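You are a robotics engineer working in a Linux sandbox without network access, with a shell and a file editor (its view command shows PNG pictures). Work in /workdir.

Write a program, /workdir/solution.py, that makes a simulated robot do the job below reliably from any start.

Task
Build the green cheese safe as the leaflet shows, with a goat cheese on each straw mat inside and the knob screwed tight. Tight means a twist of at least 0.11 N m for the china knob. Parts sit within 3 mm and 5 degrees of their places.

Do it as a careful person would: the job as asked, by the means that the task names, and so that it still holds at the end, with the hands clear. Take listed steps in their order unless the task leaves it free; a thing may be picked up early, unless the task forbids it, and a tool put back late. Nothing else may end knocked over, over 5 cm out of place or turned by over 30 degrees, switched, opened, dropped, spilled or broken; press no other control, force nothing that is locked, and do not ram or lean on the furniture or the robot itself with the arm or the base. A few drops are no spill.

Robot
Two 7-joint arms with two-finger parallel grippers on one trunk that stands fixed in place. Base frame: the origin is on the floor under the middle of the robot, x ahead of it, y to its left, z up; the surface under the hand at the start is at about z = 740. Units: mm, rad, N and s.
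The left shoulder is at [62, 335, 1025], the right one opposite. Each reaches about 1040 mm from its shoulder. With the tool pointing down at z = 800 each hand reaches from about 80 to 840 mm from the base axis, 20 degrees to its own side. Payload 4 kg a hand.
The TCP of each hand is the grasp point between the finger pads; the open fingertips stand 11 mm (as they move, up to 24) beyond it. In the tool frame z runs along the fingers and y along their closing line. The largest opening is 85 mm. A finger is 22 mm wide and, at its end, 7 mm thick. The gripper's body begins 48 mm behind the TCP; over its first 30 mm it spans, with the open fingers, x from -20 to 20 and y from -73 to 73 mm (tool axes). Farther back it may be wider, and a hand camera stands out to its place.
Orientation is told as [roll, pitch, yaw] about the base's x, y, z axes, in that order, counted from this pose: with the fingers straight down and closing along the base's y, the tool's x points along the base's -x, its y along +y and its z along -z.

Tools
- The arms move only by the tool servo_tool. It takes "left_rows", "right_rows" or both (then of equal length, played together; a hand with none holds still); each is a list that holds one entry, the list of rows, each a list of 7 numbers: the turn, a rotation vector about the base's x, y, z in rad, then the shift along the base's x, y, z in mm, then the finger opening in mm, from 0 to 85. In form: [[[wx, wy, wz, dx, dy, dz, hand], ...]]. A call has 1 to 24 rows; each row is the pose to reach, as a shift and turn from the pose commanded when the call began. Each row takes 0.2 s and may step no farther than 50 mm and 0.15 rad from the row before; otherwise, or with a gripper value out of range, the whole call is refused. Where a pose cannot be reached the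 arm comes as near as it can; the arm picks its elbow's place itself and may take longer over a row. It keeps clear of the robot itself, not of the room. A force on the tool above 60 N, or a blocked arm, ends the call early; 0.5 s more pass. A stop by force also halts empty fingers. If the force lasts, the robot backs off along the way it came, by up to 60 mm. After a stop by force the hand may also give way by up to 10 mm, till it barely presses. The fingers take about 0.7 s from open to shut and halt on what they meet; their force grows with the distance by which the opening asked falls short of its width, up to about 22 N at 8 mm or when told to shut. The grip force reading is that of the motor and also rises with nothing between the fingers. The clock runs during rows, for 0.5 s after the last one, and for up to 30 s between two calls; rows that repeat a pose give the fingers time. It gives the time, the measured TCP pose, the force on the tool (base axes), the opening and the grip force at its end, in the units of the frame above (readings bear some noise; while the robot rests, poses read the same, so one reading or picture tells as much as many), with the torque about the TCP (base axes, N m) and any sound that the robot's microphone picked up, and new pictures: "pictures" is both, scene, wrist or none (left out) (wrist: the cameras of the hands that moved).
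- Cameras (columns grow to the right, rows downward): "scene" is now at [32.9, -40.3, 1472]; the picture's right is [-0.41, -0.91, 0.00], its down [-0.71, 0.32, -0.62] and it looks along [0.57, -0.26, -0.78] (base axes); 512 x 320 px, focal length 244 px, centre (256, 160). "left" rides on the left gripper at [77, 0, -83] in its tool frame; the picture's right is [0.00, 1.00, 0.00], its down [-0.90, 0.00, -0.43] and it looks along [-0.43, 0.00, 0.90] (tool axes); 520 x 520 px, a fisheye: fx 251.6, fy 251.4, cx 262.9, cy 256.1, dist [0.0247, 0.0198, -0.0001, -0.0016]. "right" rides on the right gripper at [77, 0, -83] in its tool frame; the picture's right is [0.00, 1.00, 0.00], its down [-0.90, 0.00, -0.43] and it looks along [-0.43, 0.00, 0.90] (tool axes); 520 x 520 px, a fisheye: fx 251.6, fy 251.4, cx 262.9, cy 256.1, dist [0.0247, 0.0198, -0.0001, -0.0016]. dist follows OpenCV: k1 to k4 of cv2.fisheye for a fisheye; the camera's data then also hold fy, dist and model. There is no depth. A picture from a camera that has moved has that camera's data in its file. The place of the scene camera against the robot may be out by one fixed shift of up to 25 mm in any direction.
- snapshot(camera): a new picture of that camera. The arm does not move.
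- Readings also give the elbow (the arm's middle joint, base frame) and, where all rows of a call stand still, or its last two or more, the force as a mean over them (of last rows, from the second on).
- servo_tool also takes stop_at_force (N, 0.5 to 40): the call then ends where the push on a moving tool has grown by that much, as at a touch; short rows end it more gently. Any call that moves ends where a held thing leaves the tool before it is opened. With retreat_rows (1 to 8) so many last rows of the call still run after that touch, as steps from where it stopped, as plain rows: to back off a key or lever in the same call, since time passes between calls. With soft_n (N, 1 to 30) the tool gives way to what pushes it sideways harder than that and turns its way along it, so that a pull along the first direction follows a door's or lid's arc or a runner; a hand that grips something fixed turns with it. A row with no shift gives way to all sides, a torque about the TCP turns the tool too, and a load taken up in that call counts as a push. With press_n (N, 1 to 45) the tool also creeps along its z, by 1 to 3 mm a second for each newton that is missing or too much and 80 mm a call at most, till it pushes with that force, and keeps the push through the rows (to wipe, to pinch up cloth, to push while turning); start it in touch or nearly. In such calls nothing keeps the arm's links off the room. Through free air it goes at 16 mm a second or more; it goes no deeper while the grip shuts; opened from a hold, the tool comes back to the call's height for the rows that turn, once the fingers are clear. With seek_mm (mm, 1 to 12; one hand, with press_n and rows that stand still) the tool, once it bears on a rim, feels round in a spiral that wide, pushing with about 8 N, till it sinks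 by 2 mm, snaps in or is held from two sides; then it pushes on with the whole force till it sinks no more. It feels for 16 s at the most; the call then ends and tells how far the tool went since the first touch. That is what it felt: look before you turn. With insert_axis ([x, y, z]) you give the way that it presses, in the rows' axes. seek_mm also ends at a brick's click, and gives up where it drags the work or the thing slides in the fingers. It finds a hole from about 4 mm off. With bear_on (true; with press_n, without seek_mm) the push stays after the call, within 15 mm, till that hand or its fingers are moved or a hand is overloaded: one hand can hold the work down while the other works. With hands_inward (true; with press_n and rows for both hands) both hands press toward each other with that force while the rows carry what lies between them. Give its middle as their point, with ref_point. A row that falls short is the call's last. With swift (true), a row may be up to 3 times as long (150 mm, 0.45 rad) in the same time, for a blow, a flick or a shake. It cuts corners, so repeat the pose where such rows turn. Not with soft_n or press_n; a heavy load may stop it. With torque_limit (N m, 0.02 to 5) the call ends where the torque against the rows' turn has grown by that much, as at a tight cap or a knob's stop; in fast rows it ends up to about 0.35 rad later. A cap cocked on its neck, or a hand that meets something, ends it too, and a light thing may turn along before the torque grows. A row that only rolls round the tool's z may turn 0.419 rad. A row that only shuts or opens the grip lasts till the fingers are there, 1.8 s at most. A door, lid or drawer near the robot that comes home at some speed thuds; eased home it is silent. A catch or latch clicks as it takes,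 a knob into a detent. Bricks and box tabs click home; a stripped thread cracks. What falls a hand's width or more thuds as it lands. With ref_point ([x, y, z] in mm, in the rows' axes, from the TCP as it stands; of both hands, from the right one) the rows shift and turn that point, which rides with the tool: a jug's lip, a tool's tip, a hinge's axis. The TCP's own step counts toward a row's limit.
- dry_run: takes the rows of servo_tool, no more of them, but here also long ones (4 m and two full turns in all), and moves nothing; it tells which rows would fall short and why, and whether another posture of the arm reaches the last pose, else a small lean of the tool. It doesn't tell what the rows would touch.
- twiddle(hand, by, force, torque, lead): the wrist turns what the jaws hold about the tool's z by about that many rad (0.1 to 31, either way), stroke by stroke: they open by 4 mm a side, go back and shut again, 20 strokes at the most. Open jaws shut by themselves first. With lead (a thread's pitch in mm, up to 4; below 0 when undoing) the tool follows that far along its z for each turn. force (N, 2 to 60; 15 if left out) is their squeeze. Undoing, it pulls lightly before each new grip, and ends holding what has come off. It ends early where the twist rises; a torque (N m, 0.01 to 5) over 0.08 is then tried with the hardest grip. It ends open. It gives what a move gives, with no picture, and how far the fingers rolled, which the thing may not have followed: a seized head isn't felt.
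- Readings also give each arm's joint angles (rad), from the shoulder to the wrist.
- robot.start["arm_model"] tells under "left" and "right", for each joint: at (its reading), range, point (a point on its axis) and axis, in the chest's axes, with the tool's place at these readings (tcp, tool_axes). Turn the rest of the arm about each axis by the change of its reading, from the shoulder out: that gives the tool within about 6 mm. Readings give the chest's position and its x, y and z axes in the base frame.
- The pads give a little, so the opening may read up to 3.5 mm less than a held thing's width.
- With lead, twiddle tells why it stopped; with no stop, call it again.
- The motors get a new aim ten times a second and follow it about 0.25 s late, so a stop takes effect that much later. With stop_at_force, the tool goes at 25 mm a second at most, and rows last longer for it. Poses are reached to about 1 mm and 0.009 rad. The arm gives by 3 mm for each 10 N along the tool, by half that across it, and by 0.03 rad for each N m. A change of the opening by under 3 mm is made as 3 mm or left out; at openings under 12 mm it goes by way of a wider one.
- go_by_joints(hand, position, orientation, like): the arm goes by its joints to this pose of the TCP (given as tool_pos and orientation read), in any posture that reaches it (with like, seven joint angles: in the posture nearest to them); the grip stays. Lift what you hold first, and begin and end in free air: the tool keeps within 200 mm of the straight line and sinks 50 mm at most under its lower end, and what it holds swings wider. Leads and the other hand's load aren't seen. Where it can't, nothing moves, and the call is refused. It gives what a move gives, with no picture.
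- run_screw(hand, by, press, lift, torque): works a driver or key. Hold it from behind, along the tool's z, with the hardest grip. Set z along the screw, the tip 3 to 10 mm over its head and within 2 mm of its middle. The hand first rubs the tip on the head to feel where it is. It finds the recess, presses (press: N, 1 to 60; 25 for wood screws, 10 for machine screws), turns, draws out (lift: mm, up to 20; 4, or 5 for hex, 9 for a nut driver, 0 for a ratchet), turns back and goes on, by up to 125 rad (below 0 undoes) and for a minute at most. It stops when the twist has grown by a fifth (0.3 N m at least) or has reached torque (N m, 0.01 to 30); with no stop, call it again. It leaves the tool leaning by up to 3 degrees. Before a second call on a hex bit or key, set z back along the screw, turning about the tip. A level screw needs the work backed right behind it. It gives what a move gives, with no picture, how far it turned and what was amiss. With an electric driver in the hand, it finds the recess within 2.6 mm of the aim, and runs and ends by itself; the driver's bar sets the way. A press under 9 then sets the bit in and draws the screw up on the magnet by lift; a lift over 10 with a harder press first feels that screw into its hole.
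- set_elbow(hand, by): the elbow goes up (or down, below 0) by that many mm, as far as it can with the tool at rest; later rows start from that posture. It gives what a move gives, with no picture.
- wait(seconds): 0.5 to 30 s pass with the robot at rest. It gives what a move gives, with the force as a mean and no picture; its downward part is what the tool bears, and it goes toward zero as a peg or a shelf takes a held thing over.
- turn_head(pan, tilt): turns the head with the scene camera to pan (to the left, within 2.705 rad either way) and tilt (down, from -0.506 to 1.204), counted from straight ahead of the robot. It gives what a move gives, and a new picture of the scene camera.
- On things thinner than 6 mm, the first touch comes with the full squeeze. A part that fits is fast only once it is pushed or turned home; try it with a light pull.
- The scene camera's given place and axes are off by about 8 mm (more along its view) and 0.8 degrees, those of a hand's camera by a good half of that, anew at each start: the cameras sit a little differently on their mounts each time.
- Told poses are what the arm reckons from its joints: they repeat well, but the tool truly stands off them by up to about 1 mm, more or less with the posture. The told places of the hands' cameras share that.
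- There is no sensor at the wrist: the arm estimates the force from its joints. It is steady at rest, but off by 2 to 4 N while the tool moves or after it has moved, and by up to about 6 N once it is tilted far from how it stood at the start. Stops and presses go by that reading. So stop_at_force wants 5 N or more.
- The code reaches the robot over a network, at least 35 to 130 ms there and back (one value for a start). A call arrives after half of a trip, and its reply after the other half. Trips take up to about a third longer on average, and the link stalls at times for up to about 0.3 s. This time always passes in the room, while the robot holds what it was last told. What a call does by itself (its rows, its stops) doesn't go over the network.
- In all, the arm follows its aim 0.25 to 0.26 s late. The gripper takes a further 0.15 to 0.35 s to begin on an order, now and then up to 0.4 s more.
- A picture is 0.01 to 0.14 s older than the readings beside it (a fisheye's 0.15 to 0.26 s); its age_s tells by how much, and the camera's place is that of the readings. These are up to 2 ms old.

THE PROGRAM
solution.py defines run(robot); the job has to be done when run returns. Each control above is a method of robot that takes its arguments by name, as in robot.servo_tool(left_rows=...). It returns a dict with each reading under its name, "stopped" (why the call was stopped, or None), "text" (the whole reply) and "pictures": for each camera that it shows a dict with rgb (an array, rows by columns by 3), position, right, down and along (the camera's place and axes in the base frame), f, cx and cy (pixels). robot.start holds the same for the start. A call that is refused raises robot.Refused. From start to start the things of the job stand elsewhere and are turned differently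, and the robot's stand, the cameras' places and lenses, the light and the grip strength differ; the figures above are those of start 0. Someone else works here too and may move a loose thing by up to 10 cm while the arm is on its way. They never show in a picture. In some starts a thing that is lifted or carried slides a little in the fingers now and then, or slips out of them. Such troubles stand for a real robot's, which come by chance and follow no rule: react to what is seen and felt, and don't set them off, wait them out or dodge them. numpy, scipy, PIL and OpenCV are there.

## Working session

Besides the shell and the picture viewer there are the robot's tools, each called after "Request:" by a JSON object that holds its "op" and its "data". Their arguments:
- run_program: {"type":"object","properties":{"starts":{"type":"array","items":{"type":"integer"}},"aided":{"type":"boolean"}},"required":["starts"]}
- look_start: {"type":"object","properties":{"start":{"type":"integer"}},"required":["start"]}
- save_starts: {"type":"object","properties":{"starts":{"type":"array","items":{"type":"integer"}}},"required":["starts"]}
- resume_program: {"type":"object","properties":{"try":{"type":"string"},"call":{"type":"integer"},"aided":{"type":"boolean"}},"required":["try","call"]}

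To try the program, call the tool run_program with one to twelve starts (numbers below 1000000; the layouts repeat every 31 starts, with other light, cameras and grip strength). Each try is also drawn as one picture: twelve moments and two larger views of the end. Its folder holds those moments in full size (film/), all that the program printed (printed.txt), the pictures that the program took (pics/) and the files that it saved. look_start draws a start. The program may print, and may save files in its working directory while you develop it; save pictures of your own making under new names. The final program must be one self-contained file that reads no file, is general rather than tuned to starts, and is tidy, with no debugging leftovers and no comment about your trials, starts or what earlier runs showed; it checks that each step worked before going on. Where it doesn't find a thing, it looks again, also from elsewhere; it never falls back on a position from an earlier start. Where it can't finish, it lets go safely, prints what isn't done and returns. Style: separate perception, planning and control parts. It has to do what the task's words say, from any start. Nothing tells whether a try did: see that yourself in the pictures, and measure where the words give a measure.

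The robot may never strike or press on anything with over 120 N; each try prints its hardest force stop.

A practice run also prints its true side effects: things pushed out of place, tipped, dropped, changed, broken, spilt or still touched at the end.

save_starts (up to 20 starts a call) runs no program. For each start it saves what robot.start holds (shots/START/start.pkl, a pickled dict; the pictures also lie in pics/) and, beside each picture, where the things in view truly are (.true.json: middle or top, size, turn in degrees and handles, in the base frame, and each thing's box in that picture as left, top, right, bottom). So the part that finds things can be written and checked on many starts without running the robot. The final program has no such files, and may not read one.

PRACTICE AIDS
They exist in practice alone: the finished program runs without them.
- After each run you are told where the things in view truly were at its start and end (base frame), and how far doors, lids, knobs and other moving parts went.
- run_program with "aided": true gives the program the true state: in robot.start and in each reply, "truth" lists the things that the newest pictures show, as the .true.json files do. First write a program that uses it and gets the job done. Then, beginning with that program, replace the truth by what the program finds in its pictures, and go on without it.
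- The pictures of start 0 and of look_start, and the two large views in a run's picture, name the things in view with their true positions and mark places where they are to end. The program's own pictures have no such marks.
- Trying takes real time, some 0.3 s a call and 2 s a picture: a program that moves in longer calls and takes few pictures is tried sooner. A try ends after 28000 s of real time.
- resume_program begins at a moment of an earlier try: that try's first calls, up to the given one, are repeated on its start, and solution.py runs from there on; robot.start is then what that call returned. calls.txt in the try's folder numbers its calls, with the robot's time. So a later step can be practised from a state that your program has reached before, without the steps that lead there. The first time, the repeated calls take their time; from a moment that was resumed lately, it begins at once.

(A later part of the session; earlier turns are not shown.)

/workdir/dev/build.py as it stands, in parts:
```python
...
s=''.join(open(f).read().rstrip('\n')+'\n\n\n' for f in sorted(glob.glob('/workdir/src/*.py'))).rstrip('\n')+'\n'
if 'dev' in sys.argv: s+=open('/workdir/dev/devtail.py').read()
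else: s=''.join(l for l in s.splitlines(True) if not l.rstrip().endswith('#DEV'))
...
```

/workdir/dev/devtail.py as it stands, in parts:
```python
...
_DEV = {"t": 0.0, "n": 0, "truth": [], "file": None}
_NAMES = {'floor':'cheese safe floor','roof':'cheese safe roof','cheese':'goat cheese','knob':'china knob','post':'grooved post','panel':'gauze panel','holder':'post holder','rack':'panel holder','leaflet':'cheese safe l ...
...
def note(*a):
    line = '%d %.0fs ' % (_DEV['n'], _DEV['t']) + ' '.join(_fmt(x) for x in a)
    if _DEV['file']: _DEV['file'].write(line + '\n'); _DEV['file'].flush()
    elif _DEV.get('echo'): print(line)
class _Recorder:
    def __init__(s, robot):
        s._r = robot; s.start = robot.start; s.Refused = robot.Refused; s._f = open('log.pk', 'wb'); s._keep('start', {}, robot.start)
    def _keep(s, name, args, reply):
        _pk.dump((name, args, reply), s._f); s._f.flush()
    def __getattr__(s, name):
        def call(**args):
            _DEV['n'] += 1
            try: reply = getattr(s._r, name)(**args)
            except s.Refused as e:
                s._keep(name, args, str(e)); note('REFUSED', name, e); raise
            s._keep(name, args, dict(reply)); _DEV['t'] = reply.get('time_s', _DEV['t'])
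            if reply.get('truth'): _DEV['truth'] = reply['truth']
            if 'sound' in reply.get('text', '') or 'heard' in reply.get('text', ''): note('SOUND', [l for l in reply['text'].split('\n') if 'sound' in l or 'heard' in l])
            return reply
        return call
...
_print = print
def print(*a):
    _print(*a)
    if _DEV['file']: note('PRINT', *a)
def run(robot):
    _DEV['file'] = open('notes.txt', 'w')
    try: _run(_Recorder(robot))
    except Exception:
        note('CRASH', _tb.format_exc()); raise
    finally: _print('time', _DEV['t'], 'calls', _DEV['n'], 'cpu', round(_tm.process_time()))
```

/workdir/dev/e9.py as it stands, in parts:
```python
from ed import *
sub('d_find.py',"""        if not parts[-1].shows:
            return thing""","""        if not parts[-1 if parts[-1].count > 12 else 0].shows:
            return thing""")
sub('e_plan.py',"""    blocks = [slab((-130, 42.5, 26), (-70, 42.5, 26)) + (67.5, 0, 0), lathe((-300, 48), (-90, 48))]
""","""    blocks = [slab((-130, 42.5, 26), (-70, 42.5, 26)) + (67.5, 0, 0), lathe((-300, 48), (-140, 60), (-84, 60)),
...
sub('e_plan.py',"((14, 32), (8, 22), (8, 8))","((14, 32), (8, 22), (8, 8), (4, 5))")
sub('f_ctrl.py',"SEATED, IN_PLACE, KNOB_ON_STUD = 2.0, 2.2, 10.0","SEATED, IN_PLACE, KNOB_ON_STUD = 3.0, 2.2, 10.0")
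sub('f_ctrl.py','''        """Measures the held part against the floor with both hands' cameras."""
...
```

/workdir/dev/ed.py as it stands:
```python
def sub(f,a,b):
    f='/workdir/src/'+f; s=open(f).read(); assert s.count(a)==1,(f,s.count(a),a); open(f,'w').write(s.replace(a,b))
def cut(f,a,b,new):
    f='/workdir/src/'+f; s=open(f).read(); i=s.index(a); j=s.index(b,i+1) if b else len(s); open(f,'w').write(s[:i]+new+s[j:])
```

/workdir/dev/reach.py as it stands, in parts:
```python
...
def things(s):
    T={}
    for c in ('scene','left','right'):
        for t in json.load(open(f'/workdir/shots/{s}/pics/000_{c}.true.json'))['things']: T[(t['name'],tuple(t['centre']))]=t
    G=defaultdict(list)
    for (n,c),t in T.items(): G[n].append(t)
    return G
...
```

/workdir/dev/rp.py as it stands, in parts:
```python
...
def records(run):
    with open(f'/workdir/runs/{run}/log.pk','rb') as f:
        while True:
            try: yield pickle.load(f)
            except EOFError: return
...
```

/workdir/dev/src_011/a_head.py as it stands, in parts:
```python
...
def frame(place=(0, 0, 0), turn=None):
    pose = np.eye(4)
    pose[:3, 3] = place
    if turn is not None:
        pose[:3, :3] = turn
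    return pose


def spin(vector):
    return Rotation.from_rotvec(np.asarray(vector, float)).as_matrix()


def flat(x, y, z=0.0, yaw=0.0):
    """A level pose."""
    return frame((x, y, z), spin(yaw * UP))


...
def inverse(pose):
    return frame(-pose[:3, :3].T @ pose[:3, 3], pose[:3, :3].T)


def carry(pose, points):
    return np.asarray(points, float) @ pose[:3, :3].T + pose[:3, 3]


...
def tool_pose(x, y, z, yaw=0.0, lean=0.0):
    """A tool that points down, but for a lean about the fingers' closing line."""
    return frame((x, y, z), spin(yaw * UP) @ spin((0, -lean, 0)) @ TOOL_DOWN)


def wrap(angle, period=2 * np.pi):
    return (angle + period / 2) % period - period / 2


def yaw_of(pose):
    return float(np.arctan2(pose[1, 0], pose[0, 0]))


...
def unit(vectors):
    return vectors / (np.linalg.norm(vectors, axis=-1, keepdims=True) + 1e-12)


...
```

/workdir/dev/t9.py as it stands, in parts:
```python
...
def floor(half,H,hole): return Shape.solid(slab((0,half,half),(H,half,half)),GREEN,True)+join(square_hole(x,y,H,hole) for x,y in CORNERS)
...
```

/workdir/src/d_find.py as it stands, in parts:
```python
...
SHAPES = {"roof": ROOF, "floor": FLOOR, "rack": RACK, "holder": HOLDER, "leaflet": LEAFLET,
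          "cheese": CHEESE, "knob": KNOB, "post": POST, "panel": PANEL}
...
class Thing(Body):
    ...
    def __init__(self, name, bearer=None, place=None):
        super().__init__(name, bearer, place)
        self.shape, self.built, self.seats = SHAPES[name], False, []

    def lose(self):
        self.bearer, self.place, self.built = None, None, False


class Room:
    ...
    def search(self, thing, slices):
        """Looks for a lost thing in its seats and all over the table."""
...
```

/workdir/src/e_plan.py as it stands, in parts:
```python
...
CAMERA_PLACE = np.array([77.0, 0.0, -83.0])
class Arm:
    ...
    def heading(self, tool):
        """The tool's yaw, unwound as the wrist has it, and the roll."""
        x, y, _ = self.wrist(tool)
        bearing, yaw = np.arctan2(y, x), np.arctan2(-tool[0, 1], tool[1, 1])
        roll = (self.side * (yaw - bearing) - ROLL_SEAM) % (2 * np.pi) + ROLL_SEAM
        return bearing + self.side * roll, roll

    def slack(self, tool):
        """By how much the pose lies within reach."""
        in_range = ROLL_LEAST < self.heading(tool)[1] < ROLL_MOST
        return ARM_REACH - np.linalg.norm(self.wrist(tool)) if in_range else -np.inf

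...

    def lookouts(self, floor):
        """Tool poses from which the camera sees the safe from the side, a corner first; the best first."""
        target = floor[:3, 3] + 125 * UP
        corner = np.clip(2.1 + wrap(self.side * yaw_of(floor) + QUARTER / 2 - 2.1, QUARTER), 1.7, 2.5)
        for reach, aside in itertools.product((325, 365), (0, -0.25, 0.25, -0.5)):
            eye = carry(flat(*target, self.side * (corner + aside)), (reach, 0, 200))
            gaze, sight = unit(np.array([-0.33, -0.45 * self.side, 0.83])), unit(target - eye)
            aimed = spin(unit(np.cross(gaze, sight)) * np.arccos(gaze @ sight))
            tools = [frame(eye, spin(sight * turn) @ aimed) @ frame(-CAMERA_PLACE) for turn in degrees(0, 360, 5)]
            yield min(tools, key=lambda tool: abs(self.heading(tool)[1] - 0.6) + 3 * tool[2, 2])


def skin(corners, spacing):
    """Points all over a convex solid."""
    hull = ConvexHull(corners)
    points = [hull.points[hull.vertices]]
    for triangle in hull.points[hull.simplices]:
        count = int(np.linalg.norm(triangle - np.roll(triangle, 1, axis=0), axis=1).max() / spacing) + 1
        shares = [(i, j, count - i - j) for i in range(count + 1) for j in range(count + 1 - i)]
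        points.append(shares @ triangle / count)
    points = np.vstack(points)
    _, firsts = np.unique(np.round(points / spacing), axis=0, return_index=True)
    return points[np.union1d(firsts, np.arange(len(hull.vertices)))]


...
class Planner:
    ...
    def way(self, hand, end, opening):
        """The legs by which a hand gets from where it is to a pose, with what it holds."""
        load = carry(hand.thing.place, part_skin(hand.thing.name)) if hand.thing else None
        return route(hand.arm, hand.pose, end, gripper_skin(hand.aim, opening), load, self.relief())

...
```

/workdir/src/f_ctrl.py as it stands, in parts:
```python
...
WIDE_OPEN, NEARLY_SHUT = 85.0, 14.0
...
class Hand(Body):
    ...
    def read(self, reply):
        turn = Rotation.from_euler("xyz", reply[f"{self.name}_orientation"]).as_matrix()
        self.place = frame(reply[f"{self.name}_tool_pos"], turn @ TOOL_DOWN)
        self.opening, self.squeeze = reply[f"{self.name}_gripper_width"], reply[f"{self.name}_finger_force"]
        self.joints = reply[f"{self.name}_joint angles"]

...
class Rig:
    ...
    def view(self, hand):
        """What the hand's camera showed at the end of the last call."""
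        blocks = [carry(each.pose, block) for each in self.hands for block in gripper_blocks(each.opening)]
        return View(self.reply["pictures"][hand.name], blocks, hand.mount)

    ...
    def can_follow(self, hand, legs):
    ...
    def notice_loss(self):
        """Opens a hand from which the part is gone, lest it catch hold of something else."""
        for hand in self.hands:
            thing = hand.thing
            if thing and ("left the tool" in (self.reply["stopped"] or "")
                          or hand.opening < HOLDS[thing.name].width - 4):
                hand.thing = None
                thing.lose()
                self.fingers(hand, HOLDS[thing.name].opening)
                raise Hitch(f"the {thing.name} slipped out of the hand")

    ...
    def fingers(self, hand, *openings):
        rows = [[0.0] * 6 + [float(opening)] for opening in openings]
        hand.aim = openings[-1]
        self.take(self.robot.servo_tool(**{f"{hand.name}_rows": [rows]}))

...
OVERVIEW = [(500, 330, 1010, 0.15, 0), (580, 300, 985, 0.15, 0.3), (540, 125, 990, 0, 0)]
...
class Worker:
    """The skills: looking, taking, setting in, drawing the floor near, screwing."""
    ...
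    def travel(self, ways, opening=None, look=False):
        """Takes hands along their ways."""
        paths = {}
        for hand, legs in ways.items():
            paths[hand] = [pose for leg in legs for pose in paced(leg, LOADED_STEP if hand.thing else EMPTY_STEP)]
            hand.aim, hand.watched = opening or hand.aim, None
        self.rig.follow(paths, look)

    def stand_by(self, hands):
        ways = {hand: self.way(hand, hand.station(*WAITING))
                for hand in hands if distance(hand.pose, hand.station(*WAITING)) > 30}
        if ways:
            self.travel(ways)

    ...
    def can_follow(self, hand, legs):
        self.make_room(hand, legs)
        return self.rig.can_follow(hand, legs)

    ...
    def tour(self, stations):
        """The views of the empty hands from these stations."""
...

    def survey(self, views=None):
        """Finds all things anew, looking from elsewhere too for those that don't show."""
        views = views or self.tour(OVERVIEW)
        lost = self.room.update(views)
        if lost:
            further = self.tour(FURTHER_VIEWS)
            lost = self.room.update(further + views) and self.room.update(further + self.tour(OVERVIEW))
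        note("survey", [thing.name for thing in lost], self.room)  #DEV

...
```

```bash
cd /workdir/dev; cat > e10.py <<'E'
from ed import *
cut('e_plan.py','    def lookouts(self, floor):','def skin(','''    def gazing(self, eye, target):
        """The handiest tool pose from which the camera, at the eye, sees the target beside the fingers."""
        gaze, sight = unit(np.array([-0.33, -0.45 * self.side, 0.83])), unit(target - eye)
        aimed = spin(unit(np.cross(gaze, sight)) * np.arccos(gaze @ sight))
        tools = [frame(eye, spin(sight * turn) @ aimed) @ frame(-CAMERA_PLACE) for turn in degrees(0, 360, 5)]
        return min(tools, key=lambda tool: abs(self.heading(tool)[1] - 0.6) + 3 * tool[2, 2])

    def lookouts(self, floor):
        """Tool poses from which the camera sees the safe from the side, a corner first; the best first."""
        target = floor[:3, 3] + 125 * UP
        corner = np.clip(2.1 + wrap(self.side * yaw_of(floor) + QUARTER / 2 - 2.1, QUARTER), 1.7, 2.5)
        for reach, aside in itertools.product((325, 365), (0, -0.25, 0.25, -0.5)):
            yield self.gazing(carry(flat(*target, self.side * (corner + aside)), (reach, 0, 200)), target)

    def overhead(self, eye):
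        """Tool poses that bring the camera to the eye, looking down; the handiest first."""
        tools = [frame(eye) @ tool_pose(0, 0, 0, yaw, lean) @ frame(-CAMERA_PLACE)
                 for yaw in degrees(0, 360, 20) for lean in (-0.3, 0, 0.3, 0.6)]
        return sorted((tool for tool in tools if self.slack(tool) > 10), key=lambda tool: abs(self.heading(tool)[1] - 0.6))


''')
sub('f_ctrl.py',"                thing.lose()\n                self.fingers","                thing.lose()\n                thing.last_seen = hand.pose\n                self.fingers")
sub('f_ctrl.py','''    def survey(self, views=None):''','''    def circle(self, spot):
        """Views from all round a spot on the table, as far as the hands reach."""
        target, views = np.r_[spot[:2, 3], TABLE + 20], []
        for hand in self.hands:
            for bearing in hand.arm.side * degrees(0, 360, 60):
                eye = carry(flat(*target, bearing), (140, 0, 290))
                if len([view for view in views if np.linalg.norm(view.told[:3, 3] - eye) < 30]):
                    continue
                for tool in hand.arm.overhead(eye):
                    x, y, z = carry(inverse(tool), target) - CAMERA_PLACE
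                    if -0.6 < x / z < 0.3 and abs(y / z) < 0.6:
                        legs = self.planner.way(hand, tool, WIDE_OPEN)
                        if legs and self.can_follow(hand, legs):
                            self.travel({hand: legs}, WIDE_OPEN, look=True)
                            views.append(self.rig.view(hand))
                        break
        return views

    def survey(self, views=None):''')
sub('d_find.py',"self.shape, self.built, self.seats = SHAPES[name], False, []","self.shape, self.built, self.seats, self.last_seen = SHAPES[name], False, [], None")
E
python3 e10.py; cp devtail.py devtail0.py; python3 - <<'E'
s=open('/workdir/dev/devtail.py').read()
s=s.replace("""            try: reply = getattr(s._r, name)(**args)
""","""            hit = _inject(name, args)
            try: reply = getattr(s._r, name)(**args)
""").replace("""            s._keep(name, args, dict(reply));""","""            if hit: reply = dict(reply); reply['stopped'] = 'injected: the held thing left the tool'; note('INJECTED', hit)
            _DEV['last'] = reply if 'left_gripper_width' in reply else _DEV['last']
            s._keep(name, args, dict(reply));""").replace("class _Recorder:","""import os as _os, re as _re, random as _rnd
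_DROPS = {}
_m = _re.search(r'start(\\d+)', _os.getcwd()); _START = int(_m.group(1)) if _m else -1
def _inject(name, args):
    for h in ('left', 'right'):
        rows = args.get(h + '_rows', [[]])[0] if name == 'servo_tool' else []
        if len(rows) == 4 and abs(rows[-1][5] - 22) < .1: _DEV['takes'] = _DEV.get('takes', 0) + 1; _DEV['armed'] = h
        elif rows and _DEV.get('armed') == h:
            _DEV['armed'] = None
            if _DEV['takes'] in _DEV['drops']:
                j = _rnd.Random(_START * 31 + _DEV['takes']).randrange(max(1, len(rows) - 2)); del rows[j + 4:]
                for r in rows[j:]: r[6] = _DEV['last'][h + '_gripper_width'] + 14
                return h, _DEV['takes'], j
class _Recorder:""").replace("""    _DEV['file'] = open('notes.txt', 'w')
""","""    _DEV['file'] = open('notes.txt', 'w'); _DEV['last'] = robot.start
    _DEV['drops'] = [_START % 100] if 1000 <= _START < 100000 else []
    note('start', _START, _os.getcwd())
""")
open('/workdir/dev/devtail.py','w').write(s)
E
cat > collect_tail.py <<'E'

class _Done(BaseException): pass
_survey = Worker.survey
def _collect(self, views=None):
    fallen = [t for t in self.room.things if not t.known and t.last_seen is not None]
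    if not fallen: return _survey(self, views)
    note('FELL', fallen[0].name, fallen[0].last_seen[:3, 3])
    R = self.room; n0 = _DEV['n']
    state = [(t.name, None if t.bearer is None else R.things.index(t.bearer), t.place, t.built) for t in R.things]
    self.tour(OVERVIEW); n1 = _DEV['n']; self.circle(fallen[0].last_seen)
    _pk.dump(dict(state=state, thing=R.things.index(fallen[0]), spot=fallen[0].last_seen, n=(n0, n1, _DEV['n']), mounts={h.name: h.mount for h in self.hands}), open('fell.pk', 'wb'))
    self.stand_by(self.hands)
    _print(fallen[0].name, [(t['centre'], t['tilt']) for t in _DEV['truth'] if t['name'] == _NAMES[fallen[0].name] and t['tilt'] > 3])
    raise _Done()
Worker.survey = _collect
_run2 = run
def run(robot):
    try: _run2(robot)
    except _Done: pass
E
python3 build.py dev; cat collect_tail.py >> ../solution.py; head -c 600 ../runs/015_start103/notes.txt; python3 - <<'E'
from rp import records
for i,(n,a,r) in enumerate(records('015_start103')):
    if i==212: print([t for t in r['truth'] if t['tilt']>3]); print(list(r.keys()))
    if i==0: print(list(r.keys()))
E
```

```text
1859 lines
2 20s unwound right [-0.84 0.24 -0.68 1.66 0.15 1.29 2.88] None
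7 34s calibrate 10 [3.61 3.25 -1.85 -0.007 -0.001 0.004] [0.24 0.34 0.16] 0.93
7 34s calibrate 7 [-0.32 1.48 1.86 -0.003 0.004 -0.001] [0.28 0.40 0.29] 0.91
7 34s update roof [0.94 1015 [1.00 4.72 0.013]]
7 34s update floor [0.70 1094 [1.84 -0.80 0.020]]
7 34s update rack None
7 34s update holder None
7 34s update leaflet None
7 34s update cheese None
7 34s update cheese None
7 34s update knob None
7 34s search rack [[0.67 1948 595.0 -268.0 740.0] [0.50 1809 593.0 -310.0 740.0] [0.42 2110 596.0 -226.0 740.0] [0.32 1946 630.0 -269.['stopped', 'text', 'time_s', 'left_tool_pos', 'left_orientation', 'left_contact_force', 'left_torque', 'left_gripper_width', 'left_finger_force', 'left_joint angles', 'left_elbow', 'right_tool_pos', 'right_orientation', 'right_contact_force', 'right_torque', 'right_gripper_width', 'right_finger_force', 'right_joint angles', 'right_elbow', 'chest position', 'chest axes', 'head pan, tilt', 'truth', 'pictures', 'arm_model']
[{'name': 'gauze panel', 'centre': [544.0, -96.0, 781.0], 'size': [119.0, 6.0, 99.0], 'yaw': -18.0, 'tilt': 35, 'foot_top_z': [739.0, 824.0]}]
['stopped', 'text', 'time_s', 'left_tool_pos', 'left_orientation', 'left_contact_force', 'left_mean force', 'left_torque', 'left_gripper_width', 'left_finger_force', 'left_joint angles', 'left_elbow', 'right_tool_pos', 'right_orientation', 'right_contact_force', 'right_mean force', 'right_torque', 'right_gripper_width', 'right_finger_force', 'right_joint angles', 'right_elbow', "left joints allow a turn about the tool's z of", "right joints allow a turn about the tool's z of", 'chest position', 'chest axes', 'head pan, tilt', 'truth', 'pictures']
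```

Request:
{"op": "run_program", "data": {"starts": [1003,1104], "aided": true}}

```text
start 1003: the program ran to its end; ended at 137 s after 54 calls; force stops 0; side effects: none; picture: runs/017_start1003/film.png
truly, at the start (base frame, mm): cheese safe floor middle [521.0, 45.0, 754.0], turned 30.0 degrees; grooved post middle [673.0, -167.0, 810.0], turned -91.0 degrees; gauze panel middle [538.0, -144.0, 794.0], turned -27.0 degrees; grooved post middle [671.0, -225.0, 810.0], turned -91.0 degrees; gauze panel middle [519.0, -182.0, 794.0], turned -27.0 degrees; grooved post middle [670.0, -283.0, 810.0], turned -1.0 degrees; gauze panel middle [500.0, -219.0, 794.0], turned -27.0 degrees; grooved post middle [668.0, -341.0, 810.0], turned -1.0 degrees; gauze panel middle [482.0, -257.0, 794.0], turned -27.0 degrees; goat cheese middle [779.0, 352.0, 756.0], turned 114.0 degrees; goat cheese middle [688.0, 170.0, 756.0], turned -98.0 degrees; cheese safe roof middle [516.0, 299.0, 768.0], turned 16.0 degrees; china knob middle [672.0, 299.0, 757.0], turned -60.0 degrees; hive roof middle [498.0, -635.0, 768.0], turned -90.0 degrees
truly, at the end (base frame, mm): cheese safe floor middle [521.0, 45.0, 754.0], turned 30.0 degrees; grooved post middle [673.0, -167.0, 810.0], turned -91.0 degrees; gauze panel middle [538.0, -144.0, 794.0], turned -27.0 degrees; grooved post middle [657.0, 98.0, 763.0], turned 7.0 degrees; gauze panel middle [519.0, -182.0, 794.0], turned -27.0 degrees; grooved post middle [670.0, -283.0, 810.0], turned -1.0 degrees; gauze panel middle [500.0, -219.0, 794.0], turned -27.0 degrees; grooved post middle [668.0, -341.0, 810.0], turned -1.0 degrees; gauze panel middle [482.0, -257.0, 794.0], turned -27.0 degrees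; goat cheese middle [528.0, 75.0, 784.0], turned 114.0 degrees; goat cheese middle [514.0, 17.0, 784.0], turned -97.0 degrees; cheese safe roof middle [516.0, 299.0, 768.0], turned 16.0 degrees; china knob middle [672.0, 299.0, 757.0], turned -60.0 degrees; hive roof middle [498.0, -635.0, 768.0], turned -90.0 degrees; panel holder middle [510.0, -201.0, 752.0], turned -117.0 degrees; post holder middle [671.0, -254.0, 750.0], turned -91.0 degrees
Hitch: the post slipped out of the hand
post [([657.0, 98.0, 763.0], 102)]
time 136.9 calls 54 cpu 8

start 1104: the program ran to its end; ended at 156 s after 68 calls; force stops 0; side effects: none; picture: runs/017_start1104/film.png
truly, at the start (base frame, mm): cheese safe floor middle [524.0, -102.0, 754.0], turned 3.0 degrees; grooved post middle [625.0, -256.0, 810.0], turned -93.0 degrees; gauze panel middle [492.0, -268.0, 794.0], turned -1.0 degrees; grooved post middle [622.0, -314.0, 810.0], turned -93.0 degrees; gauze panel middle [491.0, -310.0, 794.0], turned -1.0 degrees; grooved post middle [619.0, -372.0, 810.0], turned -3.0 degrees; gauze panel middle [490.0, -352.0, 794.0], turned -1.0 degrees; grooved post middle [615.0, -429.0, 810.0], turned -3.0 degrees; gauze panel middle [490.0, -394.0, 794.0], turned -1.0 degrees; goat cheese middle [693.0, 229.0, 756.0], turned 80.0 degrees; goat cheese middle [562.0, 253.0, 756.0], turned 22.0 degrees; cheese safe roof middle [486.0, 99.0, 768.0], turned -91.0 degrees; china knob middle [396.0, 249.0, 757.0], turned 111.0 degrees; panel holder middle [491.0, -331.0, 752.0], turned -91.0 degrees; post holder middle [620.0, -343.0, 750.0], turned -93.0 degrees; cheese safe leaflet middle [772.0, -76.0, 873.0], turned -89.0 degrees
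truly, at the end (base frame, mm): cheese safe floor middle [524.0, -102.0, 754.0], turned 3.0 degrees; grooved post middle [625.0, -256.0, 810.0], turned -93.0 degrees; gauze panel middle [492.0, -268.0, 794.0], turned -1.0 degrees; grooved post middle [589.0, -31.0, 818.0], turned -177.0 degrees; gauze panel middle [491.0, -310.0, 794.0], turned -1.0 degrees; grooved post middle [619.0, -372.0, 810.0], turned -3.0 degrees; gauze panel middle [490.0, -352.0, 794.0], turned -1.0 degrees; grooved post middle [641.0, -115.0, 753.0], turned -167.0 degrees; gauze panel middle [490.0, -394.0, 794.0], turned -1.0 degrees; goat cheese middle [545.0, -79.0, 784.0], turned 83.0 degrees; goat cheese middle [503.0, -126.0, 784.0], turned 24.0 degrees; cheese safe roof middle [486.0, 99.0, 768.0], turned -91.0 degrees; china knob middle [396.0, 249.0, 757.0], turned 111.0 degrees; panel holder middle [491.0, -331.0, 752.0], turned -91.0 degrees; post holder middle [620.0, -343.0, 750.0], turned -93.0 degrees; hive roof middle [448.0, -735.0, 768.0], turned -90.0 degrees
Hitch: the post slipped out of the hand
post [([641.0, -115.0, 753.0], 90)]
time 155.8 calls 68 cpu 9
```

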